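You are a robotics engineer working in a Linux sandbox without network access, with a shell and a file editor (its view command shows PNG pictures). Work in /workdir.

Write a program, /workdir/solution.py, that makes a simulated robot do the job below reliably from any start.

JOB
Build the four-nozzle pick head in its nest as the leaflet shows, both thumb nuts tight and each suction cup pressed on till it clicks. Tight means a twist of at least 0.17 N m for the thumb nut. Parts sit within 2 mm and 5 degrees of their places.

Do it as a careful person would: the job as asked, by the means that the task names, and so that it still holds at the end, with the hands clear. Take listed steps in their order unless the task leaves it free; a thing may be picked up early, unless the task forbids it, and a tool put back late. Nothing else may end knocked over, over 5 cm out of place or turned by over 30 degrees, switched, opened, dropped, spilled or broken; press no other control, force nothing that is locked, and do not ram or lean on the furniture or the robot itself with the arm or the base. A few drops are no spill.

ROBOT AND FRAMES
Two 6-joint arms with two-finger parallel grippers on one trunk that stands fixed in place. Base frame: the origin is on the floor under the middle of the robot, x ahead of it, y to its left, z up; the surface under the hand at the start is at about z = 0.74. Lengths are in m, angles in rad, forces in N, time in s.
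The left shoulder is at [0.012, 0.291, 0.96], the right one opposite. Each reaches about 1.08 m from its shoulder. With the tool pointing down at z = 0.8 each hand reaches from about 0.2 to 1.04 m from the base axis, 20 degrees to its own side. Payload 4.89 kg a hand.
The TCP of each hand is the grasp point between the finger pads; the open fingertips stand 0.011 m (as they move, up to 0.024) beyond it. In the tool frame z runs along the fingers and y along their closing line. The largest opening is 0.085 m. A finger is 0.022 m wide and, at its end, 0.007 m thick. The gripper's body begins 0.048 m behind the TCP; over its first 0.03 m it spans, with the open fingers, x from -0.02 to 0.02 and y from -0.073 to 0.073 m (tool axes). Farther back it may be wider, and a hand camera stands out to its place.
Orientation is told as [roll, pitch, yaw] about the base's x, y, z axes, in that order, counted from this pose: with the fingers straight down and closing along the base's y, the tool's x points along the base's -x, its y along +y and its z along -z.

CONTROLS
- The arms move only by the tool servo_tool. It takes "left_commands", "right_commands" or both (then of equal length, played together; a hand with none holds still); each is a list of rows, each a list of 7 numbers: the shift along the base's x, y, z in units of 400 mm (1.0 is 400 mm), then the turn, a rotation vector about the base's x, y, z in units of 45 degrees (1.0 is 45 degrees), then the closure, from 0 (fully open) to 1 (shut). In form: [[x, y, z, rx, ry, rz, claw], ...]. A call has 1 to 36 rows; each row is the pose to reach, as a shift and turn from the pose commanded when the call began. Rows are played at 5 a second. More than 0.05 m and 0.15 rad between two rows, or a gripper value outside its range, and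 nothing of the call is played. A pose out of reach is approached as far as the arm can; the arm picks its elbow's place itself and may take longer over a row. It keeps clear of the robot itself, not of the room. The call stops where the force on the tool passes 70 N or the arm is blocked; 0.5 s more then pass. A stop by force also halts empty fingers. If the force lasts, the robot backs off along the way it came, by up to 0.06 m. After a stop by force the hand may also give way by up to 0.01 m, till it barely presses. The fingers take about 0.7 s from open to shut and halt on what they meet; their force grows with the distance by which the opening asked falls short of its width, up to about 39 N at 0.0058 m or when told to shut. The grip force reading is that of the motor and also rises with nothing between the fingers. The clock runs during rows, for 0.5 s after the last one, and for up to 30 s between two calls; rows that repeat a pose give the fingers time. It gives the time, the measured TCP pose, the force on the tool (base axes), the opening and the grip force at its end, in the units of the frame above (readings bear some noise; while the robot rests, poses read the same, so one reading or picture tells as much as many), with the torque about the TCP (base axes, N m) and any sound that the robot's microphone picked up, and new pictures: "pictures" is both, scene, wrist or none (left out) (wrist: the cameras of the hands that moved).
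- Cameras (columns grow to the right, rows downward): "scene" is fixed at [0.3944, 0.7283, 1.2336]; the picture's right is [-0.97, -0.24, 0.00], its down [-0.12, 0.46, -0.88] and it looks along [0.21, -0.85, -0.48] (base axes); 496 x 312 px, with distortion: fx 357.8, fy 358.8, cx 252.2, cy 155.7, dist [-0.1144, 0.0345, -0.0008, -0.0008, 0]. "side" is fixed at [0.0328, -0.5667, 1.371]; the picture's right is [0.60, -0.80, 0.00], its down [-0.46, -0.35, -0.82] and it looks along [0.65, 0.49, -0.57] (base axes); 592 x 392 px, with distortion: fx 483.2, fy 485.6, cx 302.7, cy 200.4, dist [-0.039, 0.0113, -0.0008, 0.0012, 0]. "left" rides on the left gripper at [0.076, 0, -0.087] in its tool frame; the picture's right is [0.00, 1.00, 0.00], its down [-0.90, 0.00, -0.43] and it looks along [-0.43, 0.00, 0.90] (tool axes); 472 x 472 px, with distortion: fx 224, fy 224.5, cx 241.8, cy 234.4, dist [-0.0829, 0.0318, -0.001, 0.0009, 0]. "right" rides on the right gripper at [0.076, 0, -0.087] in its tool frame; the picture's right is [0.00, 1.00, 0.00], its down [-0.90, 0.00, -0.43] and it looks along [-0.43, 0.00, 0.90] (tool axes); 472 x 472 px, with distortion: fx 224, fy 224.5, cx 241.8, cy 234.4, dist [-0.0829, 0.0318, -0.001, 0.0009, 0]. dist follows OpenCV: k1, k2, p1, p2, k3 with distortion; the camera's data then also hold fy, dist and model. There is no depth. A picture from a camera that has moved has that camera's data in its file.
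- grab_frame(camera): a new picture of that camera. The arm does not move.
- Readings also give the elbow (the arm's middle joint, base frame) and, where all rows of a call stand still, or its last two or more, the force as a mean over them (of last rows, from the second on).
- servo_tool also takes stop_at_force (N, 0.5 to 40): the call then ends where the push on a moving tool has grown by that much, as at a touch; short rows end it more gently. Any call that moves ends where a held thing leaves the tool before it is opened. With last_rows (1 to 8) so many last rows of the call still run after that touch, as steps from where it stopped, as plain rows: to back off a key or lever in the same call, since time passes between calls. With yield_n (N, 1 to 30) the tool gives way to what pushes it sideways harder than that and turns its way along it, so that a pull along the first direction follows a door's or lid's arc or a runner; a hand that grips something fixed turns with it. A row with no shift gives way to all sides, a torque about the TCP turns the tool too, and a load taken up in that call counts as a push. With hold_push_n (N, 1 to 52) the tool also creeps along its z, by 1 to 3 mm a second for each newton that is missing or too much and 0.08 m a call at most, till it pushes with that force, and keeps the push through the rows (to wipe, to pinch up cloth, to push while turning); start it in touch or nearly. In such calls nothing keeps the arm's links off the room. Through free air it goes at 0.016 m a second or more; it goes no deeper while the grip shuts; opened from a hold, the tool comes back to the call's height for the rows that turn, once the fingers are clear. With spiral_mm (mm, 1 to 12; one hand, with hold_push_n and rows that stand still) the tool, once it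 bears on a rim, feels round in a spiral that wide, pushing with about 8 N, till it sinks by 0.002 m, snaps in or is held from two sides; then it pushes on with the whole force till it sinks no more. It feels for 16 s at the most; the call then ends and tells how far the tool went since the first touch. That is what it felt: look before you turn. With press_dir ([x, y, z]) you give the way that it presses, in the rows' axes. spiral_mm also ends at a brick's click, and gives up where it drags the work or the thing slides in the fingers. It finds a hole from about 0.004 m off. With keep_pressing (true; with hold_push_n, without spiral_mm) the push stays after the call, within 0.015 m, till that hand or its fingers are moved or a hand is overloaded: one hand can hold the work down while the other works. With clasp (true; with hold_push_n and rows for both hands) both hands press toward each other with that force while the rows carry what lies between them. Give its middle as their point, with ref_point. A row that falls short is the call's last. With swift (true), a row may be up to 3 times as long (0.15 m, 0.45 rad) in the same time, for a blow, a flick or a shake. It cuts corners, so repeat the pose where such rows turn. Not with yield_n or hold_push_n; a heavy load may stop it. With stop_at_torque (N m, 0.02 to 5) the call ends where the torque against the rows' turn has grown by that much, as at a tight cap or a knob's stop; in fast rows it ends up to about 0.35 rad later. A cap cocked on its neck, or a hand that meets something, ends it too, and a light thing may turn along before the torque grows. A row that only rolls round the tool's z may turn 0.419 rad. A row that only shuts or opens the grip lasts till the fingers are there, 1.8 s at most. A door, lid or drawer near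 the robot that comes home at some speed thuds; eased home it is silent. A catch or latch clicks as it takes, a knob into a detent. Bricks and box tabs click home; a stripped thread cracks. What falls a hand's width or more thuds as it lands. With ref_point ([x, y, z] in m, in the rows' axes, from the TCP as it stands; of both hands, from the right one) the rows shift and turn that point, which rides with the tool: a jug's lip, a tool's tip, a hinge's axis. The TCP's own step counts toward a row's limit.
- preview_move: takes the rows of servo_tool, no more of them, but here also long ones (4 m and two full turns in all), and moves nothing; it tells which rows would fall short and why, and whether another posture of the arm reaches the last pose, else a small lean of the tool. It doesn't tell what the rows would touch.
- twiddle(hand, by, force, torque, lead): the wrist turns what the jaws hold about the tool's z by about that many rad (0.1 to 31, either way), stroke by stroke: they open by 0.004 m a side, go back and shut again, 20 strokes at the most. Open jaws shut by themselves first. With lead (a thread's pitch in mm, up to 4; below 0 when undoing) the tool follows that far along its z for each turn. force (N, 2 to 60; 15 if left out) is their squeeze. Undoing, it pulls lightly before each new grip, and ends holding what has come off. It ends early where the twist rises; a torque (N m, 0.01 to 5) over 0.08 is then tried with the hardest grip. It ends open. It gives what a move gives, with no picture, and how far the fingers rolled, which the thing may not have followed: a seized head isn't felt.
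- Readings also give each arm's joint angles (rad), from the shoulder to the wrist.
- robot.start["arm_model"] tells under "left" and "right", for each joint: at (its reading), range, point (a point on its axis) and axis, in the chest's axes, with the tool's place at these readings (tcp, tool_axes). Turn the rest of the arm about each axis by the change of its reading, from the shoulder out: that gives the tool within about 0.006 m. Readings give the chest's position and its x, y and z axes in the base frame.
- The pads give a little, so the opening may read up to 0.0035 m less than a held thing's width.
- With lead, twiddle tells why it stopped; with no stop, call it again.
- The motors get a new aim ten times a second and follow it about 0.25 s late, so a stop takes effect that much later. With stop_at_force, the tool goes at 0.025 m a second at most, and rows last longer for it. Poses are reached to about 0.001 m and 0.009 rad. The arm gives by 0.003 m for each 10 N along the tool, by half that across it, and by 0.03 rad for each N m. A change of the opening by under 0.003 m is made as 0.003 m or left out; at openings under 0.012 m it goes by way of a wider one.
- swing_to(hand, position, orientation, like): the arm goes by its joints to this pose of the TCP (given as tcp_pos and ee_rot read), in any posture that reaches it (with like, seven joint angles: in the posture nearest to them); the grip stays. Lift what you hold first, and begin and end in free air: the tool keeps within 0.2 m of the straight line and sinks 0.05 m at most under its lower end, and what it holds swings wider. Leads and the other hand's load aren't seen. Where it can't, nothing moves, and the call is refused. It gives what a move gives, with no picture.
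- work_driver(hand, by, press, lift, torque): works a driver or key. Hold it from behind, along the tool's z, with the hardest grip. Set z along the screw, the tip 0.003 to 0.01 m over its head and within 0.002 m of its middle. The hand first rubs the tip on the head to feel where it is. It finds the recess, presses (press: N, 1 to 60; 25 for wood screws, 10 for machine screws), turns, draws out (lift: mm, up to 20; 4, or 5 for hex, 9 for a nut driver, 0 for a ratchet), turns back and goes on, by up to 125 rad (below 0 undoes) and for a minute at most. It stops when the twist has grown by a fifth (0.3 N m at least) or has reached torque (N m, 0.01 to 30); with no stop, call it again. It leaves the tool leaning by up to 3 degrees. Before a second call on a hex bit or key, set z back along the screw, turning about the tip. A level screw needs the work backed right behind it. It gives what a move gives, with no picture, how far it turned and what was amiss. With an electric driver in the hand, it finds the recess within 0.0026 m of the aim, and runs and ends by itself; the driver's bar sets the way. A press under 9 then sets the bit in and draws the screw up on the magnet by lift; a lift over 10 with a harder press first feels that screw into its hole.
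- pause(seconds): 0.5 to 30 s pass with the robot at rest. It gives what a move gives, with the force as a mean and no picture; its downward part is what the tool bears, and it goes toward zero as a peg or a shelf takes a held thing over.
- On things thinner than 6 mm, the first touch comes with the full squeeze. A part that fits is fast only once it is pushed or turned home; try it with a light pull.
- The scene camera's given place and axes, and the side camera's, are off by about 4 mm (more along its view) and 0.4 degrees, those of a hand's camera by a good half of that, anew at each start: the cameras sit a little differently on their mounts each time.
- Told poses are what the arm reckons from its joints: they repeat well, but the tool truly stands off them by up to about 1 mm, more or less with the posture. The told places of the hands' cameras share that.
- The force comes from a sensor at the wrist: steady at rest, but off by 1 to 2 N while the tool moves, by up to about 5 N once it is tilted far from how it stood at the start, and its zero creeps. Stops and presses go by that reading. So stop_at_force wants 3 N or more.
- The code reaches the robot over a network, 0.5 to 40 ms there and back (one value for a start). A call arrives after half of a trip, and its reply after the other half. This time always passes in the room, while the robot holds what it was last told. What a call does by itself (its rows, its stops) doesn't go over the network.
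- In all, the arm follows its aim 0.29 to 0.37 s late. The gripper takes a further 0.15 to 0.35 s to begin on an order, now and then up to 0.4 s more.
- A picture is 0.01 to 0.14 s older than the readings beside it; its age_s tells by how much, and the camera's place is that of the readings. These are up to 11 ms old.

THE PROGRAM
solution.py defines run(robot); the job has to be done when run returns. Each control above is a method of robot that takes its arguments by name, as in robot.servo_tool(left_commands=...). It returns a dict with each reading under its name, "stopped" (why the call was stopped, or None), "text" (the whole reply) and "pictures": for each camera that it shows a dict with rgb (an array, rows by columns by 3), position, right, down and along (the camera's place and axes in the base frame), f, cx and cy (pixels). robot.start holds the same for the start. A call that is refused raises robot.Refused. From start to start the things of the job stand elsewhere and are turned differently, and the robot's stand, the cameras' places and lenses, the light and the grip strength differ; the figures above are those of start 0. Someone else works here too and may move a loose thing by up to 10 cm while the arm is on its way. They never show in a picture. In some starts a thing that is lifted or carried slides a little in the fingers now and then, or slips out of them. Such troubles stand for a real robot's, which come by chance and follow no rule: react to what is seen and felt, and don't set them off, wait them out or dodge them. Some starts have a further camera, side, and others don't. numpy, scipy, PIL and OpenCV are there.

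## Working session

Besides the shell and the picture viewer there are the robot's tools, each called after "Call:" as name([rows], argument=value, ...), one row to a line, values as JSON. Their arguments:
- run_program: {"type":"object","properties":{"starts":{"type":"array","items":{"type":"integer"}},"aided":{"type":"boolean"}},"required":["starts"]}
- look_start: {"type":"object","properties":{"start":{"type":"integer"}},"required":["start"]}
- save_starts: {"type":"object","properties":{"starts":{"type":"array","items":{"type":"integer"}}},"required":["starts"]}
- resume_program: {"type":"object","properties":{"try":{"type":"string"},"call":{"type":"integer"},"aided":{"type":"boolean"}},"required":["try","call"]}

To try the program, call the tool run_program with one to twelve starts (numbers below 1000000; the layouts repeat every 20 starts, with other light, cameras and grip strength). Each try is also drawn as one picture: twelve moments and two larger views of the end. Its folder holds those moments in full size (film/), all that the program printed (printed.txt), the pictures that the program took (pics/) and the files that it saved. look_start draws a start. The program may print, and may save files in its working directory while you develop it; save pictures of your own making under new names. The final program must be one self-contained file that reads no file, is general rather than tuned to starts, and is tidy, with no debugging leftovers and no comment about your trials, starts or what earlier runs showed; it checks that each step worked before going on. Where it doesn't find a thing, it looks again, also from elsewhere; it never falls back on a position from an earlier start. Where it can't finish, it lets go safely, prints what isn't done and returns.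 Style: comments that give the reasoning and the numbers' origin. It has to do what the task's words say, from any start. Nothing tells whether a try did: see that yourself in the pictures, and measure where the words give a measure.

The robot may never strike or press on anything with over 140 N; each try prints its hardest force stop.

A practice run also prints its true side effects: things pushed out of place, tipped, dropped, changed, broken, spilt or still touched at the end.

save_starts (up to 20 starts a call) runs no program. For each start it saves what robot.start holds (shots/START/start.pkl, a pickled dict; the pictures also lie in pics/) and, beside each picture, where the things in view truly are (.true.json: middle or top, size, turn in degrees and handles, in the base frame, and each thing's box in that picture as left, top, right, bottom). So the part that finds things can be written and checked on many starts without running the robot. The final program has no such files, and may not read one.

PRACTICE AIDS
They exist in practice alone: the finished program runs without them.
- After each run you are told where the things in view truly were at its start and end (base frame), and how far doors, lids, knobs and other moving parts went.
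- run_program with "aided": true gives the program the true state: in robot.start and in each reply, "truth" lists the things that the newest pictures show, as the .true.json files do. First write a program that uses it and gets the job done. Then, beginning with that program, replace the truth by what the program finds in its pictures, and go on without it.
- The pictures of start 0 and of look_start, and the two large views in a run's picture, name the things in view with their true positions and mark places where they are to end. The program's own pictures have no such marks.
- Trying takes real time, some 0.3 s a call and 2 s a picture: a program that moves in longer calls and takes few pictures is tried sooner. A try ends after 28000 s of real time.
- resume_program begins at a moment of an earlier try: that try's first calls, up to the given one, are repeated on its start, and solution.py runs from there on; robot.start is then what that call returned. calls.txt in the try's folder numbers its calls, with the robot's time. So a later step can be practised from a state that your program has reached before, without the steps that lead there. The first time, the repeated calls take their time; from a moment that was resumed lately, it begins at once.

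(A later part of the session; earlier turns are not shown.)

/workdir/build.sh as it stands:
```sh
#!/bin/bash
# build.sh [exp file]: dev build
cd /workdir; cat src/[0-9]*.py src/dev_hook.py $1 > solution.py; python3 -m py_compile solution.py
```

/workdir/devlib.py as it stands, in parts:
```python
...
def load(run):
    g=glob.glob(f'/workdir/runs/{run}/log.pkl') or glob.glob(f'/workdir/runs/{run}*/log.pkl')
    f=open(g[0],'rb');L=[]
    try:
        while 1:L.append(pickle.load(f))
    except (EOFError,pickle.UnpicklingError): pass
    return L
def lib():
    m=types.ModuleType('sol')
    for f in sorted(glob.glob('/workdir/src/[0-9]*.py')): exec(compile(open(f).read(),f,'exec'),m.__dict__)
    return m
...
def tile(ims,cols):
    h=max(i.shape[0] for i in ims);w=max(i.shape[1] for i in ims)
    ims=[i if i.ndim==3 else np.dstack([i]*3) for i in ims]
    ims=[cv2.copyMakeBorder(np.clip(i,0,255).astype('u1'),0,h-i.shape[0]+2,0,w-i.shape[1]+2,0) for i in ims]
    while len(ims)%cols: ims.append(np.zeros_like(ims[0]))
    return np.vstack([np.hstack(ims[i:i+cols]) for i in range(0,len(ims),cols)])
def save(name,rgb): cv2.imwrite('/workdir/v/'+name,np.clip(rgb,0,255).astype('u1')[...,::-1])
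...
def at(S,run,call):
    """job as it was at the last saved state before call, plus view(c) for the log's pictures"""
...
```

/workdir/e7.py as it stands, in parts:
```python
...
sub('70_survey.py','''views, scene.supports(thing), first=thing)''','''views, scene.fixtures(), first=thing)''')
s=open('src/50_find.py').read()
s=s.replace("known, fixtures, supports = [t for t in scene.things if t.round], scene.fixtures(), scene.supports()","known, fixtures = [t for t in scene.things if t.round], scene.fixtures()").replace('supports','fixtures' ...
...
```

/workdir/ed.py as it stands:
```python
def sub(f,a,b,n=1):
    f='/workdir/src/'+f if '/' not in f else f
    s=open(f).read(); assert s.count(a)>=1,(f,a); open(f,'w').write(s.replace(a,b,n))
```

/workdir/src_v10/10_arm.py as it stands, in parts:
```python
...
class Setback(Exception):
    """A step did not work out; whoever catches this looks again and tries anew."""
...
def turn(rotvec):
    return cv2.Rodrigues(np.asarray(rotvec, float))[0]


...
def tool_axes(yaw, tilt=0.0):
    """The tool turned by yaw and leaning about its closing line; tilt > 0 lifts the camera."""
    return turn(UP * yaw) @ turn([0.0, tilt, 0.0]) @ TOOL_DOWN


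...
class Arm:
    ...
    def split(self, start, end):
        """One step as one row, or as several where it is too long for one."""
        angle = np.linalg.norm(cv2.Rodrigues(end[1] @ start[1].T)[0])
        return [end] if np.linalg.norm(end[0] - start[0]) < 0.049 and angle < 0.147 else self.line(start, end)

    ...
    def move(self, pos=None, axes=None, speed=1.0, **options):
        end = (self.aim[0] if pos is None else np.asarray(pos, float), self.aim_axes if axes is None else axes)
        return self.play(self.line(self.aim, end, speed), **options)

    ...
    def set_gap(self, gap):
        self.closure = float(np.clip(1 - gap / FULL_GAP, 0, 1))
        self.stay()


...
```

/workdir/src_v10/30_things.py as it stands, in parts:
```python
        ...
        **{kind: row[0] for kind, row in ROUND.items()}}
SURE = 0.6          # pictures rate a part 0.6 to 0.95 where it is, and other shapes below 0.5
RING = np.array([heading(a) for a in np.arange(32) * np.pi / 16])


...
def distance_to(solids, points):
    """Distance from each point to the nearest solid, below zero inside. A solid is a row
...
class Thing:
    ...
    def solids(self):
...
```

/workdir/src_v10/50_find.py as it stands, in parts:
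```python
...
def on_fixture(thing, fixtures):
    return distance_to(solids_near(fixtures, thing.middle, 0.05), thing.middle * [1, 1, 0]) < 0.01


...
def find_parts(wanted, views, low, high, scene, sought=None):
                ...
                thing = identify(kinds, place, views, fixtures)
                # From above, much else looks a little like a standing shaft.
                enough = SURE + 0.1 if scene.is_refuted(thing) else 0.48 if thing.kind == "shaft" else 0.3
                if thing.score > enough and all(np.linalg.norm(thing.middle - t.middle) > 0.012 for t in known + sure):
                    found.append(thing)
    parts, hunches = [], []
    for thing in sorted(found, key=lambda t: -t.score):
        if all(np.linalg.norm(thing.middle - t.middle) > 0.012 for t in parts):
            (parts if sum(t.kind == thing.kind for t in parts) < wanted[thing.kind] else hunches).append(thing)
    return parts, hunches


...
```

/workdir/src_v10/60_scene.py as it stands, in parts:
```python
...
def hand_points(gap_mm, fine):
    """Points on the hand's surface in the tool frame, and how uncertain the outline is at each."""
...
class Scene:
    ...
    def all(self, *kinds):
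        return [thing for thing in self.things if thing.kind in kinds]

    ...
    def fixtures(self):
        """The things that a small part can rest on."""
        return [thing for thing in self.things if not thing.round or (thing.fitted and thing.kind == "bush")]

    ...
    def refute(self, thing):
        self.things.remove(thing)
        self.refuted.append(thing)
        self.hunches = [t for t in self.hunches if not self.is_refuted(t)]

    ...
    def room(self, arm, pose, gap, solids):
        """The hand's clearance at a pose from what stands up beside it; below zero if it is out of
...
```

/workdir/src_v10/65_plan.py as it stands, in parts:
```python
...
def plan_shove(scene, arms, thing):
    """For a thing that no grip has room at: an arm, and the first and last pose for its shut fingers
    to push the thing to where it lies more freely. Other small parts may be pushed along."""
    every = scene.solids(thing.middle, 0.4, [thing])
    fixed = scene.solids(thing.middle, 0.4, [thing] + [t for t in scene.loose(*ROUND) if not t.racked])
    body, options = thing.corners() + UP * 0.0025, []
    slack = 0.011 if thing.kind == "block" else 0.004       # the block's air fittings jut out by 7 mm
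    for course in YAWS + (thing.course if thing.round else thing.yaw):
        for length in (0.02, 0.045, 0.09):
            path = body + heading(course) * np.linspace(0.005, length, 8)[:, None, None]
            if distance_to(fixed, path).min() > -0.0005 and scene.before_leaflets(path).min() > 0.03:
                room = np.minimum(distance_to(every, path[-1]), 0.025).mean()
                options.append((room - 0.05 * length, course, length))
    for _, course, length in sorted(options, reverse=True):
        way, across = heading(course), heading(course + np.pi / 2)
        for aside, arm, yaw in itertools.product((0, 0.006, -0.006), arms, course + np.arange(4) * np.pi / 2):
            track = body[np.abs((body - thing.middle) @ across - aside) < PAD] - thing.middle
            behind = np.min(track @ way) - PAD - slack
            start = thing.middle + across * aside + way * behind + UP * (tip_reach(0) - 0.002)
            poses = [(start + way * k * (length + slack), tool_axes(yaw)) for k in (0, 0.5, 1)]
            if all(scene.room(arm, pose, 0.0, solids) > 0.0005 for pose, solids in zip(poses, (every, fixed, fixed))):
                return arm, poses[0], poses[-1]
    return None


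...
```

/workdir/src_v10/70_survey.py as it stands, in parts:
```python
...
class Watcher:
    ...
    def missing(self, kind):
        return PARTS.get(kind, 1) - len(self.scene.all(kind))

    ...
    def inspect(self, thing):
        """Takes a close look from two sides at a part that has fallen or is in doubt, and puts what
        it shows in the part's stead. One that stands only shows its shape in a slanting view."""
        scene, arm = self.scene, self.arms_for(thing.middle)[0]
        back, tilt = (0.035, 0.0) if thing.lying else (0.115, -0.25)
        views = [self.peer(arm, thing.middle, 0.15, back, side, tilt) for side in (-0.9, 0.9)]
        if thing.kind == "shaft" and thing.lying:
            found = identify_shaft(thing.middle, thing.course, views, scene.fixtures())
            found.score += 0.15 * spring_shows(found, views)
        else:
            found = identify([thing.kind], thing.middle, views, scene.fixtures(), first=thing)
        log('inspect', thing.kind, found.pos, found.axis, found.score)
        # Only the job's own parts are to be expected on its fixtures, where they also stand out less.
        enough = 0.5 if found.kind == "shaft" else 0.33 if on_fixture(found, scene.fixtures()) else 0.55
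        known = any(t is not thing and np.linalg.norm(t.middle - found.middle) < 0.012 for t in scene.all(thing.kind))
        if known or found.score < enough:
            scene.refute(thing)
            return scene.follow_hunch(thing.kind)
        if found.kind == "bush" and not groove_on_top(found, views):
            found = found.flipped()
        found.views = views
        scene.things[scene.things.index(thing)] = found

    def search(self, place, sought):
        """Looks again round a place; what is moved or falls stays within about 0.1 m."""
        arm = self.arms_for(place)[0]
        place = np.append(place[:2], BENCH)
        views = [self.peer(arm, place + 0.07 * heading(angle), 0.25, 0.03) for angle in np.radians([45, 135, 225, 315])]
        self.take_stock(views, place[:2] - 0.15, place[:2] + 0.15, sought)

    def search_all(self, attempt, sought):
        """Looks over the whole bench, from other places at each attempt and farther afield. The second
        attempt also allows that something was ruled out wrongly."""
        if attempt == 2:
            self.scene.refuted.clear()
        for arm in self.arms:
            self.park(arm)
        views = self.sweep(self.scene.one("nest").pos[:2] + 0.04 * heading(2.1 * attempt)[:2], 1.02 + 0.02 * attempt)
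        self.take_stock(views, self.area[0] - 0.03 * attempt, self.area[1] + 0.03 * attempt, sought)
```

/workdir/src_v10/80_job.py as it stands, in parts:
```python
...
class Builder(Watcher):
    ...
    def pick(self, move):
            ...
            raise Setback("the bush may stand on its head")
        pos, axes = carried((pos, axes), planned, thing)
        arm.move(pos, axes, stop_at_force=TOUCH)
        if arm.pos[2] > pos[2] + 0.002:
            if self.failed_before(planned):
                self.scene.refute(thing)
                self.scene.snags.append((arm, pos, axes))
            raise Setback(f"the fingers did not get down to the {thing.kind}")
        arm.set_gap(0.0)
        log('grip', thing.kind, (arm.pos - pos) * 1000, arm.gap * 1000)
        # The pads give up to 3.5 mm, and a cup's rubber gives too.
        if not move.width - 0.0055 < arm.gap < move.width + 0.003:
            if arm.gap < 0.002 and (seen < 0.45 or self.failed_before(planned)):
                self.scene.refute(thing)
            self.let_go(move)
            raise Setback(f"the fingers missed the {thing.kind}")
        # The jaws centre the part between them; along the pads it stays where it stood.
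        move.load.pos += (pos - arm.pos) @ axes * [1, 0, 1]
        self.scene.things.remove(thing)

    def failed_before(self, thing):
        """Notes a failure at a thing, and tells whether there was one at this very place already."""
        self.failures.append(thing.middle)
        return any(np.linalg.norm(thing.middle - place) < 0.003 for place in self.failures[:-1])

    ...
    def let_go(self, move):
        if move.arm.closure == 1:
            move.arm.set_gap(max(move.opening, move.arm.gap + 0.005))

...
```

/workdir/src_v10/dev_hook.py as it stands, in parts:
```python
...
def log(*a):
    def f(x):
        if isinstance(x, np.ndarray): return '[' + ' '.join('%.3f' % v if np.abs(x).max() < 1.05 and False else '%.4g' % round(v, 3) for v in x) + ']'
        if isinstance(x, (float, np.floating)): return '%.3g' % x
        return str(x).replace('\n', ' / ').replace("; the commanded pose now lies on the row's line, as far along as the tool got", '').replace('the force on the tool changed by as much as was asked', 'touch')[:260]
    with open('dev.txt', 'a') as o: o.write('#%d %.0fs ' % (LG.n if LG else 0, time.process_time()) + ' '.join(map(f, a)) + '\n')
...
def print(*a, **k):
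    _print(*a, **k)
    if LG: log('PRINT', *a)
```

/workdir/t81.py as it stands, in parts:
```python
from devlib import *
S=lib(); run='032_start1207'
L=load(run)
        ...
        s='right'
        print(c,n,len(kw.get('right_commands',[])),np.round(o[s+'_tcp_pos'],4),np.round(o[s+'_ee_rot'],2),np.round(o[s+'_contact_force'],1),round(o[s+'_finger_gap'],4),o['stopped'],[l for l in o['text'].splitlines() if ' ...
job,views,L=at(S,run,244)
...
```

View /workdir/v/a.png

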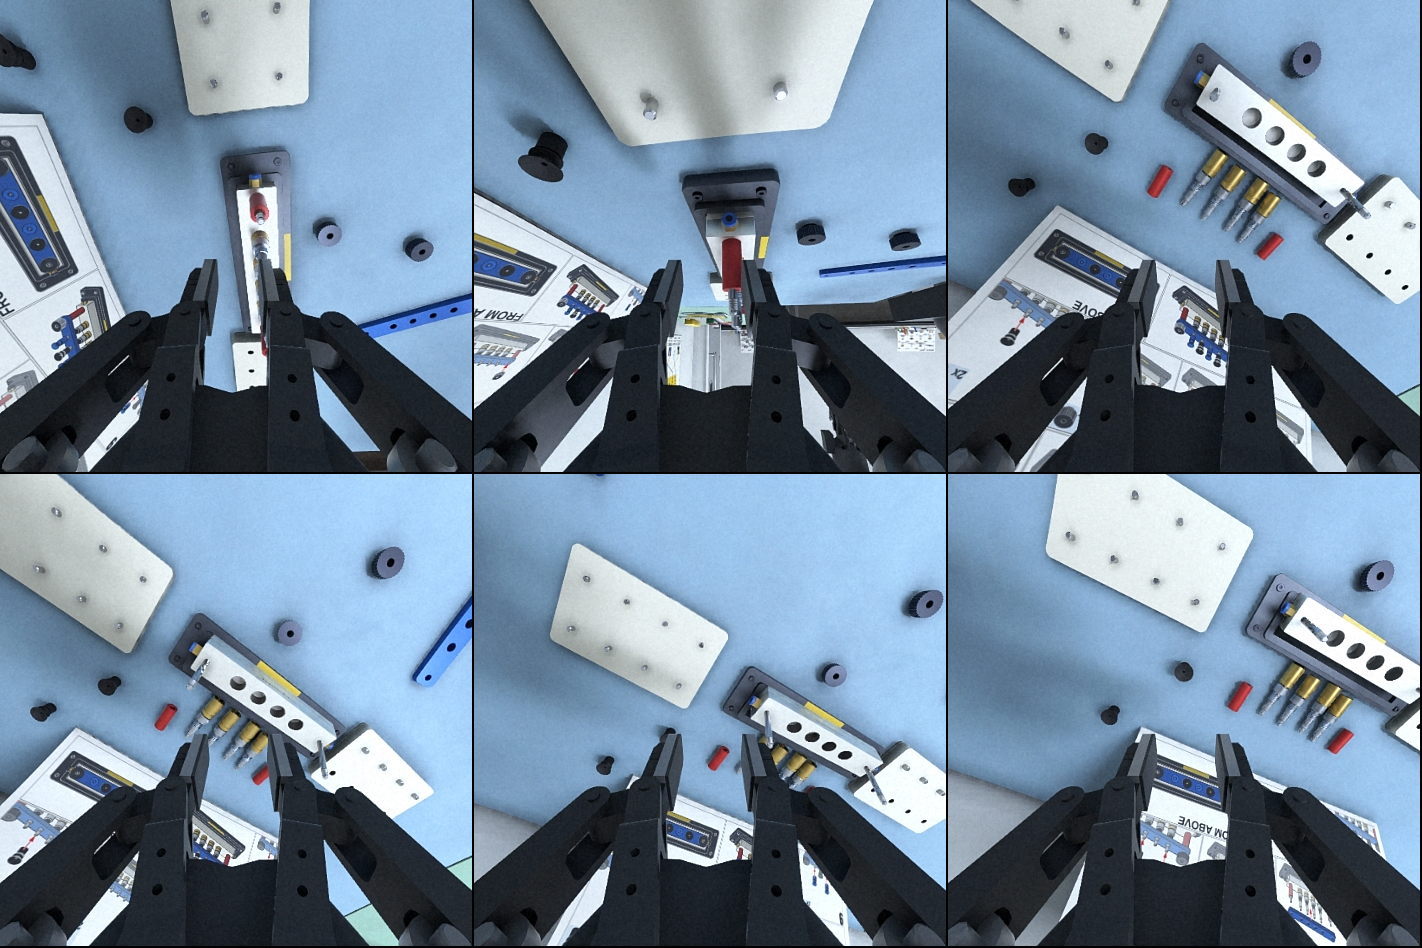

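```bash
cd /workdir && cat > t82.py <<'E'
from devlib import *
from scipy.spatial.transform import Rotation as R
S=lib(); run='032_start1207'
job,views,L=at(S,run,244); sc=job.scene; arm=job.arms[1]
head=[t for t in sc.things if t.fitted]
for c in (311,313,314,315,316):
    o=L[c-1][2] if 'clock' in L[c-1][2] else L[c-2][2]
    job.link.reply=o; p0,a0=arm.pos,arm.axes
    print('call',c, L[c][2]['text'][-300:].replace('\n',' / ') if c in(314,316) else '')
    for r in L[c][1]['right_commands']:
        p=p0+np.array(r[:3])*.4; a=S.turn(np.array(r[3:6])*np.pi/4)@a0
        pts=p+S.hand_points(round((1-r[6])*85.3),True)[0]@a.T
        d=[(round(S.distance_to(t.solids(),pts).min()*1000,1),t.kind) for t in head]
        print('  ',p.round(4),r[6].__round__(2),sorted(d)[:2])
E
python3 t82.py; ls runs/032_start1207/film
```

```text
call 311 
   [ 0.6204 -0.0227  0.8721] 0.6 [(np.float64(20.7), 'shaft'), (np.float64(24.5), 'block')]
   [ 0.6194 -0.0307  0.8654] 0.6 [(np.float64(16.7), 'block'), (np.float64(18.2), 'shaft')]
   [ 0.6182 -0.0403  0.8619] 0.6 [(np.float64(13.4), 'block'), (np.float64(22.2), 'shaft')]
   [ 0.6169 -0.0506  0.8619] 0.6 [(np.float64(16.0), 'block'), (np.float64(29.4), 'sleeve')]
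   [ 0.6158 -0.0597  0.8586] 0.6 [(np.float64(16.9), 'block'), (np.float64(28.7), 'sleeve')]
   [ 0.6148 -0.0671  0.8536] 0.6 [(np.float64(17.0), 'block'), (np.float64(27.6), 'sleeve')]
   [ 0.6143 -0.0713  0.8527] 0.6 [(np.float64(19.2), 'block'), (np.float64(29.0), 'sleeve')]
   [ 0.6143 -0.0713  0.8527] 0.6 [(np.float64(19.2), 'block'), (np.float64(29.0), 'sleeve')]
   [ 0.6143 -0.0713  0.8527] 0.6 [(np.float64(19.2), 'block'), (np.float64(29.0), 'sleeve')]
   [ 0.6143 -0.0713  0.8367] 0.6 [(np.float64(8.7), 'block'), (np.float64(16.8), 'sleeve')]
   [ 0.6143 -0.0713  0.8207] 0.6 [(np.float64(5.0), 'sleeve'), (np.float64(8.4), 'block')]
call 313 
   [ 0.6138 -0.0707  0.787 ] 0.6 [(np.float64(1.6), 'block'), (np.float64(4.5), 'sleeve')]
call 314 rce: 15.8 / right_joint angles: [0.11, 0.654, 0.0, 1.957, 2.794, 0.895, -1.276] / right_elbow: [0.3159, -0.385, 1.297] / right joints allow a turn about the tool's z of: [4.189, -1.745] / chest position: [-0.0001, -0.0002, 0.9599] / chest axes: [[1.0, 0.0, 0.0003], [0.0, 1.0, 0.0001], [-0.0003, -0.0001, 1.0]]
   [ 0.6143 -0.0709  0.7873] 1.0 [(np.float64(1.7), 'block'), (np.float64(4.3), 'sleeve')]
call 315 
   [ 0.6152 -0.0725  0.7924] 0.6 [(np.float64(5.3), 'sleeve'), (np.float64(6.4), 'block')]
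call 316 9 / right_gripper_force: 0.1 / right_joint angles: [0.408, 0.742, 0.0, 1.162, 1.904, 1.574, -0.175] / right_elbow: [0.321, -0.3, 1.273] / right joints allow a turn about the tool's z of: [3.142, -2.793] / chest position: [0.0001, -0.0001, 0.9599] / chest axes: [[1.0, 0.0, 0.0], [0.0, 1.0, 0.0], [0.0, 0.0, 1.0]]
   [ 0.6153 -0.0728  0.812 ] 0.6 [(np.float64(5.6), 'sleeve'), (np.float64(9.5), 'block')]
   [ 0.6153 -0.0728  0.8379] 0.6 [(np.float64(10.1), 'block'), (np.float64(18.6), 'sleeve')]
   [ 0.6153 -0.0728  0.8572] 0.6 [(np.float64(23.4), 'block'), (np.float64(33.3), 'sleeve')]
   [ 0.6153 -0.0728  0.8572] 0.6 [(np.float64(23.4), 'block'), (np.float64(33.3), 'sleeve')]
   [ 0.6214 -0.0676  0.8616] 0.6 [(np.float64(23.1), 'block'), (np.float64(33.9), 'sleeve')]
   [ 0.6282 -0.062   0.8648] 0.6 [(np.float64(22.2), 'block'), (np.float64(35.0), 'sleeve')]
   [ 0.6359 -0.0556  0.8648] 0.6 [(np.float64(19.7), 'block'), (np.float64(34.6), 'sleeve')]
   [ 0.6447 -0.0482  0.8641] 0.6 [(np.float64(20.8), 'block'), (np.float64(33.4), 'shaft')]
   [ 0.6544 -0.0401  0.8566] 0.6 [(np.float64(23.7), 'block'), (np.float64(30.9), 'shaft')]
   [ 0.6643 -0.0317  0.866 ] 0.6 [(np.float64(37.3), 'shaft'), (np.float64(39.7), 'block')]
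   [ 0.674  -0.0237  0.878 ] 0.6 [(np.float64(48.3), 'shaft'), (np.float64(57.4), 'block')]
   [ 0.6828 -0.0163  0.8887] 0.6 [(np.float64(60.9), 'shaft'), (np.float64(67.0), 'shaft')]
   [ 0.6906 -0.0098  0.898 ] 0.6 [(np.float64(73.1), 'shaft'), (np.float64(76.0), 'shaft')]
   [ 0.6973 -0.0042  0.9062] 0.6 [(np.float64(84.2), 'shaft'), (np.float64(85.1), 'shaft')]
   [0.7034 0.0009 0.9088] 0.6 [(np.float64(90.9), 'shaft'), (np.float64(91.5), 'shaft')]
00_0s.png
01_21s.png
02_62s.png
03_99s.png
04_133s.png
05_177s.png
06_236s.png
07_296s.png
08_368s.png
09_522s.png
10_733s.png
11_866s.png
```

```bash
cd /workdir && cat > e1.py <<'E'
from ed import sub
sub('src/30_things.py','''SURE = 0.6          # pictures rate a part 0.6 to 0.95 where it is, and other shapes below 0.5
''','''SURE = 0.6          # pictures rate a part 0.6 to 0.95 where it is, and other shapes below 0.5
FAINT = 0.55        # below this it may be a part on a ground of its own colour, or no part at all
''')
sub('src/50_find.py','''            (parts if sum(t.kind == thing.kind for t in parts) < wanted[thing.kind] else hunches).append(thing)
''','''            # A faint guess at another kind than the one sought can wait till that kind is needed.
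            worth = sought in (None, thing.kind) or thing.score > FAINT
            short = sum(t.kind == thing.kind for t in parts) < wanted[thing.kind]
            (parts if worth and short else hunches).append(thing)
''')
sub('src/70_survey.py','''0.33 if on_fixture(found, scene.fixtures()) else 0.55
''','''0.33 if on_fixture(found, scene.fixtures()) else FAINT
''')
sub('src/70_survey.py','''        scene.things[scene.things.index(thing)] = found

''','''        scene.things[scene.things.index(thing)] = found
        if found.score < FAINT and on_fixture(found, scene.fixtures()):
            self.outbid(found)

    def outbid(self, faint):
        """Corners of the nest and the head can pass for a faint part, so it gives way to a plain one
        anywhere on the bench."""
        scene = self.scene
        scene.refute(faint)
        self.search_all(0, faint.kind)
        scene.things = [t for t in scene.things if t.kind != faint.kind or t.fitted or t.racked or t.score > FAINT]
        log('outbid', faint.kind, self.missing(faint.kind))
        if self.missing(faint.kind):
            scene.refuted.remove(faint)
            scene.things.append(faint)

''')
sub('src/80_job.py','''        arm.set_gap(0.0)
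        log('grip', thing.kind, (arm.pos - pos) * 1000, arm.gap * 1000)
        # The pads give up to 3.5 mm, and a cup's rubber gives too.
        if not move.width - 0.0055 < arm.gap < move.width + 0.003:
            if arm.gap < 0.002 and (seen < 0.45 or self.failed_before(planned)):
                self.scene.refute(thing)
            self.let_go(move)
            raise Setback(f"the fingers missed the {thing.kind}")
''','''        # Fingers that shut on nothing reach deeper and may pinch what is there, so they first feel for
        # a fallen part. The pads give up to 3.5 mm, and a cup's rubber gives too.
        empty, least = max(move.width - 0.009, 0.0) * bool(thing.views), move.width - 0.0055
        arm.set_gap(empty)
        if empty and arm.gap > least:
            arm.set_gap(0.0)
        log('grip', thing.kind, (arm.pos - pos) * 1000, arm.gap * 1000)
        if not least < arm.gap < move.width + 0.003:
            if arm.gap < empty + 0.002 and (seen < 0.45 or self.failed_before(planned)):
                self.scene.refute(thing)
            arm.set_gap(max(move.opening, arm.gap + 0.005))
            raise Setback(f"the fingers missed the {thing.kind}")
''')
sub('src/65_plan.py','''            poses = [(start + way * k * (length + slack), tool_axes(yaw)) for k in (0, 0.5, 1)]
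            if all(scene.room(arm, pose, 0.0, solids) > 0.0005 for pose, solids in zip(poses, (every, fixed, fixed))):
''','''            poses = [(start + way * k * (length + slack), tool_axes(yaw)) for k in np.linspace(0, 1, 7)]
            if all(scene.room(arm, pose, 0.0, fixed if k else every) > 0.0005 for k, pose in enumerate(poses)):
''')
E
python3 e1.py; grep -v ' tap ' runs/032_start1214/dev.txt | cut -c1-200 | sed -n 1,22p; grep -i -A12 'side eff' runs/032_start1214/*.txt | head -20; ls runs/032_start1214 | head -50
```

```text
#49 28s ==== STEP 0 block 49
#49 28s stock nes 0.59 rac 0.98 sha 0.91 blo 0.93 bar 0.93 sha 0.72 sha 0.73 sha 0.72 sha 0.73 bla 0.94 blu 0.93 blu 0.90 sle 0.89 nut 0.89 nut 0.89 sle 0.89 bus 0.87 bus 0.82 bla 0.76 bus 0.76 bus 0.
#49 28s ASIDE black cup [0.661 0.045 0.75] [0 0 1] -> [0.55 -0.005 0.74] [0 0 1]
#52 28s hover black cup left [0.185 0.201 0] 0.698
#54 28s grip black cup [-0.655 -0.195 0.347] 16.7
#59 28s placed black cup [0.549 -0.005 0.74] 0.982
#63 29s inspect bush [0.664 -0.034 0.76] [-0.999 -0.024 0.025] 0.709
#63 29s ASIDE bush [0.638 -0.035 0.76] [0.999 0.024 -0.025] -> [0.475 -0.035 0.74] [-0 -0 1]
#69 30s hover bush right [0.045 -0.099 0] 0.656
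#71 30s grip bush [0.201 0.803 0.074] 16
#77 30s placed bush [0.477 -0.035 0.74] 0.957
#80 30s hover block right [0.151 -0.143 0] 0.958
#82 30s grip block [0.388 -0.201 0.083] 34
#85 30s SABOTAGE block 5 8 [0.727 -0.03 0.818]
#86 30s still held 0.0347
#86 30s PRINT sabotage; trying again
#88 34s PRINT the block slipped out of the fingers; trying again
#100 36s hover block right [-0.383 -0.435 0] 0.962
#102 36s grip block [0.46 0.115 -0.117] 34
#107 37s follow [-0.448 0.143 0]
#107 37s seated block [0.95 0.67 0.44 0.31]
#107 37s ==== STEP 1 bush 107
calls.txt
dev.txt
film
film.png
log.pkl
pics
printed.txt
solution.py
state_107.pkl
state_117.pkl
state_140.pkl
state_150.pkl
state_263.pkl
state_293.pkl
state_305.pkl
state_317.pkl
state_329.pkl
state_339.pkl
state_407.pkl
state_417.pkl
state_432.pkl
state_450.pkl
state_461.pkl
state_49.pkl
state_490.pkl
state_501.pkl
```

```bash
cd /workdir && cat > t83.py <<'E'
from devlib import *
S=lib(); run='032_start1214'
import re
for f in sorted(glob.glob(f'runs/{run}/state_*.pkl'),key=lambda f:int(f.split('_')[-1][:-4])):
    st=pickle.load(open(f,'rb')); print(f.split('_')[-1],[(t['kind'],t['pos'].round(3).tolist(),round(np.degrees(np.arctan2(t['axes'][1,0],t['axes'][0,0])))) for t in st['things'] if t['kind'] in('rack','shaft rack','block')])
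L=load(run)
for c in range(83,101):
    n,kw,o=L[c]
    if 'clock' in o:
        s='right'; print(c,n,len(kw.get('right_commands',[])),np.round(o[s+'_tcp_pos'],3),np.round(o[s+'_ee_rot'],2),np.round(o[s+'_contact_force'],1),round(o[s+'_finger_gap'],4),(o['stopped'] or '')[:70],[l for l in o['text'].splitlines() if 'heard' in l])
job,views,L=at(S,run,49); vs=views(79,101)
save('a.png',tile([v.rgb for v in vs[:6]],3)); print([v.call for v in vs])
E
python3 t83.py
```

```text
49.pkl [('rack', [0.655, -0.242, 0.74], -90), ('shaft rack', [0.674, 0.243, 0.74], -79), ('block', [0.786, -0.044, 0.74], -89)]
107.pkl [('rack', [0.655, -0.242, 0.74], -90), ('shaft rack', [0.674, 0.243, 0.74], -79), ('block', [0.655, -0.01, 0.75], -90)]
117.pkl [('rack', [0.655, -0.242, 0.74], -90), ('shaft rack', [0.674, 0.243, 0.74], -79), ('block', [0.655, -0.01, 0.75], -90)]
140.pkl [('rack', [0.655, -0.242, 0.74], -90), ('shaft rack', [0.674, 0.243, 0.74], -79), ('block', [0.655, -0.01, 0.75], -90)]
150.pkl [('rack', [0.655, -0.242, 0.74], -90), ('shaft rack', [0.674, 0.243, 0.74], -79), ('block', [0.655, -0.01, 0.75], -90)]
263.pkl [('rack', [0.655, -0.242, 0.74], -90), ('shaft rack', [0.674, 0.243, 0.74], -79), ('block', [0.655, -0.01, 0.75], -90)]
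293.pkl [('rack', [0.655, -0.242, 0.74], -90), ('shaft rack', [0.674, 0.243, 0.74], -79), ('block', [0.655, -0.01, 0.75], -90)]
305.pkl [('rack', [0.655, -0.242, 0.74], -90), ('shaft rack', [0.674, 0.243, 0.74], -79), ('block', [0.655, -0.01, 0.75], -90)]
317.pkl [('rack', [0.655, -0.242, 0.74], -90), ('shaft rack', [0.674, 0.243, 0.74], -79), ('block', [0.655, -0.01, 0.75], -90)]
329.pkl [('rack', [0.655, -0.242, 0.74], -90), ('shaft rack', [0.674, 0.243, 0.74], -79), ('block', [0.655, -0.01, 0.75], -90)]
339.pkl [('rack', [0.655, -0.242, 0.74], -90), ('shaft rack', [0.674, 0.243, 0.74], -79), ('block', [0.655, -0.01, 0.75], -90)]
407.pkl [('rack', [0.655, -0.242, 0.74], -90), ('shaft rack', [0.674, 0.243, 0.74], -79), ('block', [0.655, -0.01, 0.75], -90)]
417.pkl [('rack', [0.655, -0.242, 0.74], -90), ('shaft rack', [0.674, 0.243, 0.74], -79), ('block', [0.655, -0.01, 0.75], -90)]
432.pkl [('rack', [0.655, -0.242, 0.74], -90), ('shaft rack', [0.674, 0.243, 0.74], -79), ('block', [0.655, -0.01, 0.75], -90)]
450.pkl [('rack', [0.655, -0.242, 0.74], -90), ('shaft rack', [0.674, 0.243, 0.74], -79), ('block', [0.655, -0.01, 0.75], -90)]
461.pkl [('rack', [0.655, -0.242, 0.74], -90), ('shaft rack', [0.674, 0.243, 0.74], -79), ('block', [0.655, -0.01, 0.75], -90)]
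490.pkl [('shaft rack', [0.674, 0.243, 0.74], -79), ('block', [0.655, -0.01, 0.75], -90)]
501.pkl [('shaft rack', [0.674, 0.243, 0.74], -79), ('block', [0.655, -0.01, 0.75], -90)]
83 servo_tool 5 [ 0.726 -0.03   0.818] [0.   0.   1.58] [-0.1  0.1 -4.5] 0.034  []
84 servo_tool 1 [ 0.726 -0.029  0.818] [0.   0.   1.58] [ 0.1  0.2 -1.1] 0.0476  []
85 servo_tool 3 [ 0.726 -0.029  0.818] [0.   0.   1.58] [ 0.1 -0.2 -1.1] 0.0476  []
86 servo_tool 1 [ 0.726 -0.029  0.818] [0.   0.   1.58] [-0.9  0.2 -0.8] 0.0347  []
87 servo_tool 17 [ 0.399 -0.17   0.809] [-0.    0.    0.78] [ 0.   0.4 -1.7] 0.034  []
88 servo_tool 1 [ 0.4   -0.17   0.788] [-0.   -0.    0.78] [-2.9  0.4  9.2] 0.0 stopped in row 1 (right hand): the force on the tool changed by as muc []
89 servo_tool 1 [ 0.4   -0.17   0.788] [-0.   -0.    0.78] [-0.1  0.5 -0.9] 0.0445  []
90 servo_tool 9 [ 0.553 -0.073  0.901] [ 0.   -0.    0.61] [ 0.5  0.  -0.8] 0.0445  []
92 servo_tool 3 [ 0.45  -0.068  0.903] [-0.    0.    0.73] [-0.4  0.  -0.5] 0.0439  []
94 servo_tool 4 [ 0.456 -0.173  0.903] [ 0.   -0.    0.56] [ 0.   0.4 -1.1] 0.0439  []
96 servo_tool 3 [ 0.557 -0.178  0.903] [ 0.   -0.    0.46] [-0.5  0.3 -0.8] 0.0439  []
98 servo_tool 1 [ 0.557 -0.177  0.903] [ 0.   -0.01  0.46] [-0.3  0.2 -1. ] 0.0439  []
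99 servo_tool 10 [ 0.362 -0.214  0.799] [-0.    0.    0.75] [-0.1  1.  -0.4] 0.0439  []
[80, 91, 93, 95, 97, 100]
```

View /workdir/v/a.png

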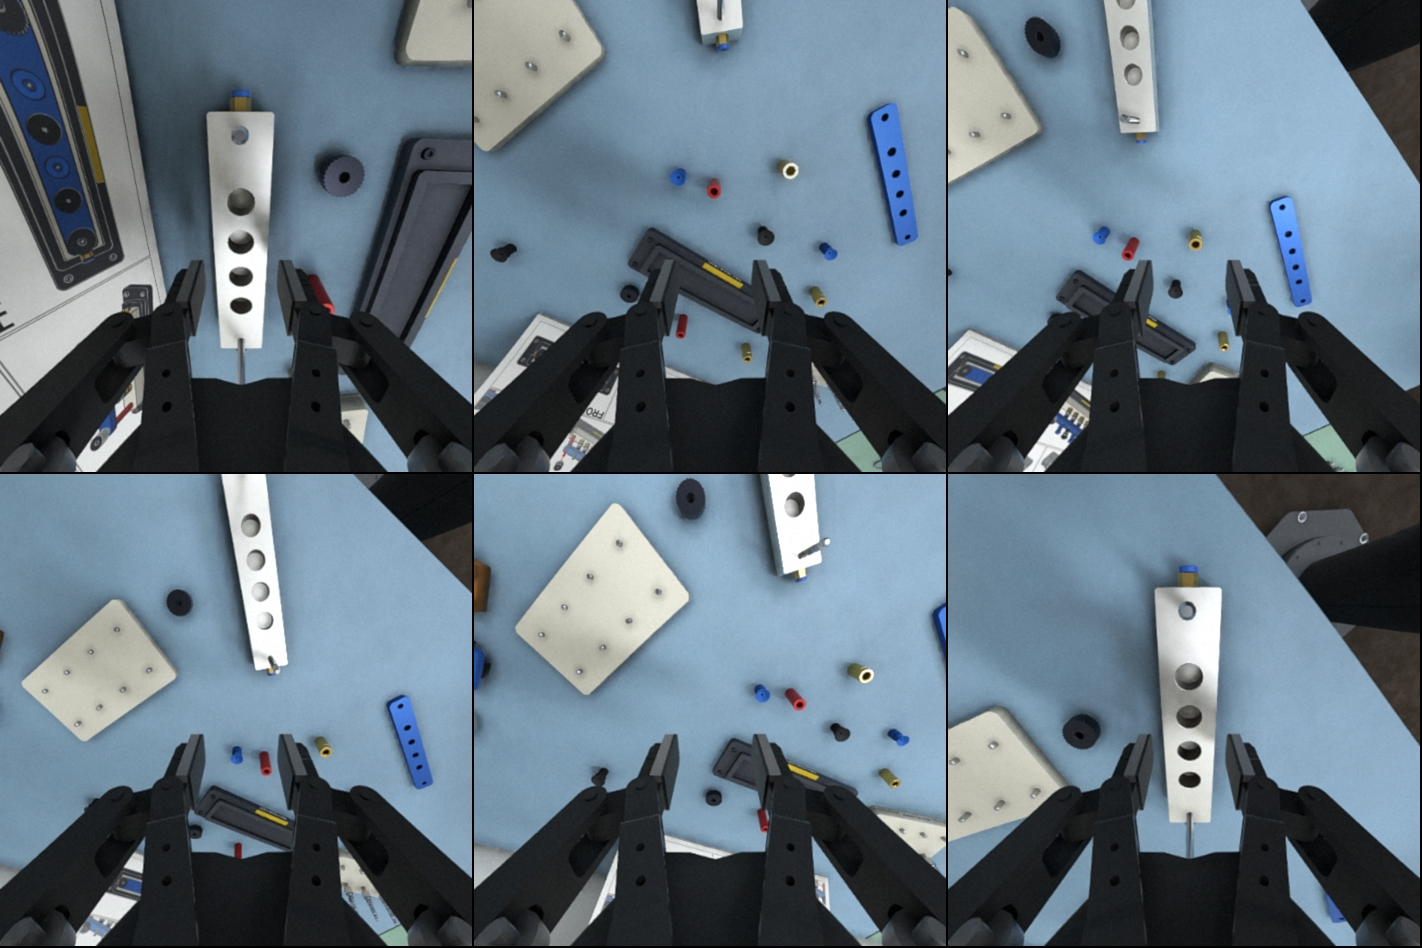

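```bash
cd /workdir && ./build.sh main_dev.py && python3 -m pyflakes solution.py 2>/dev/null | head
```

```text
(no output)
```

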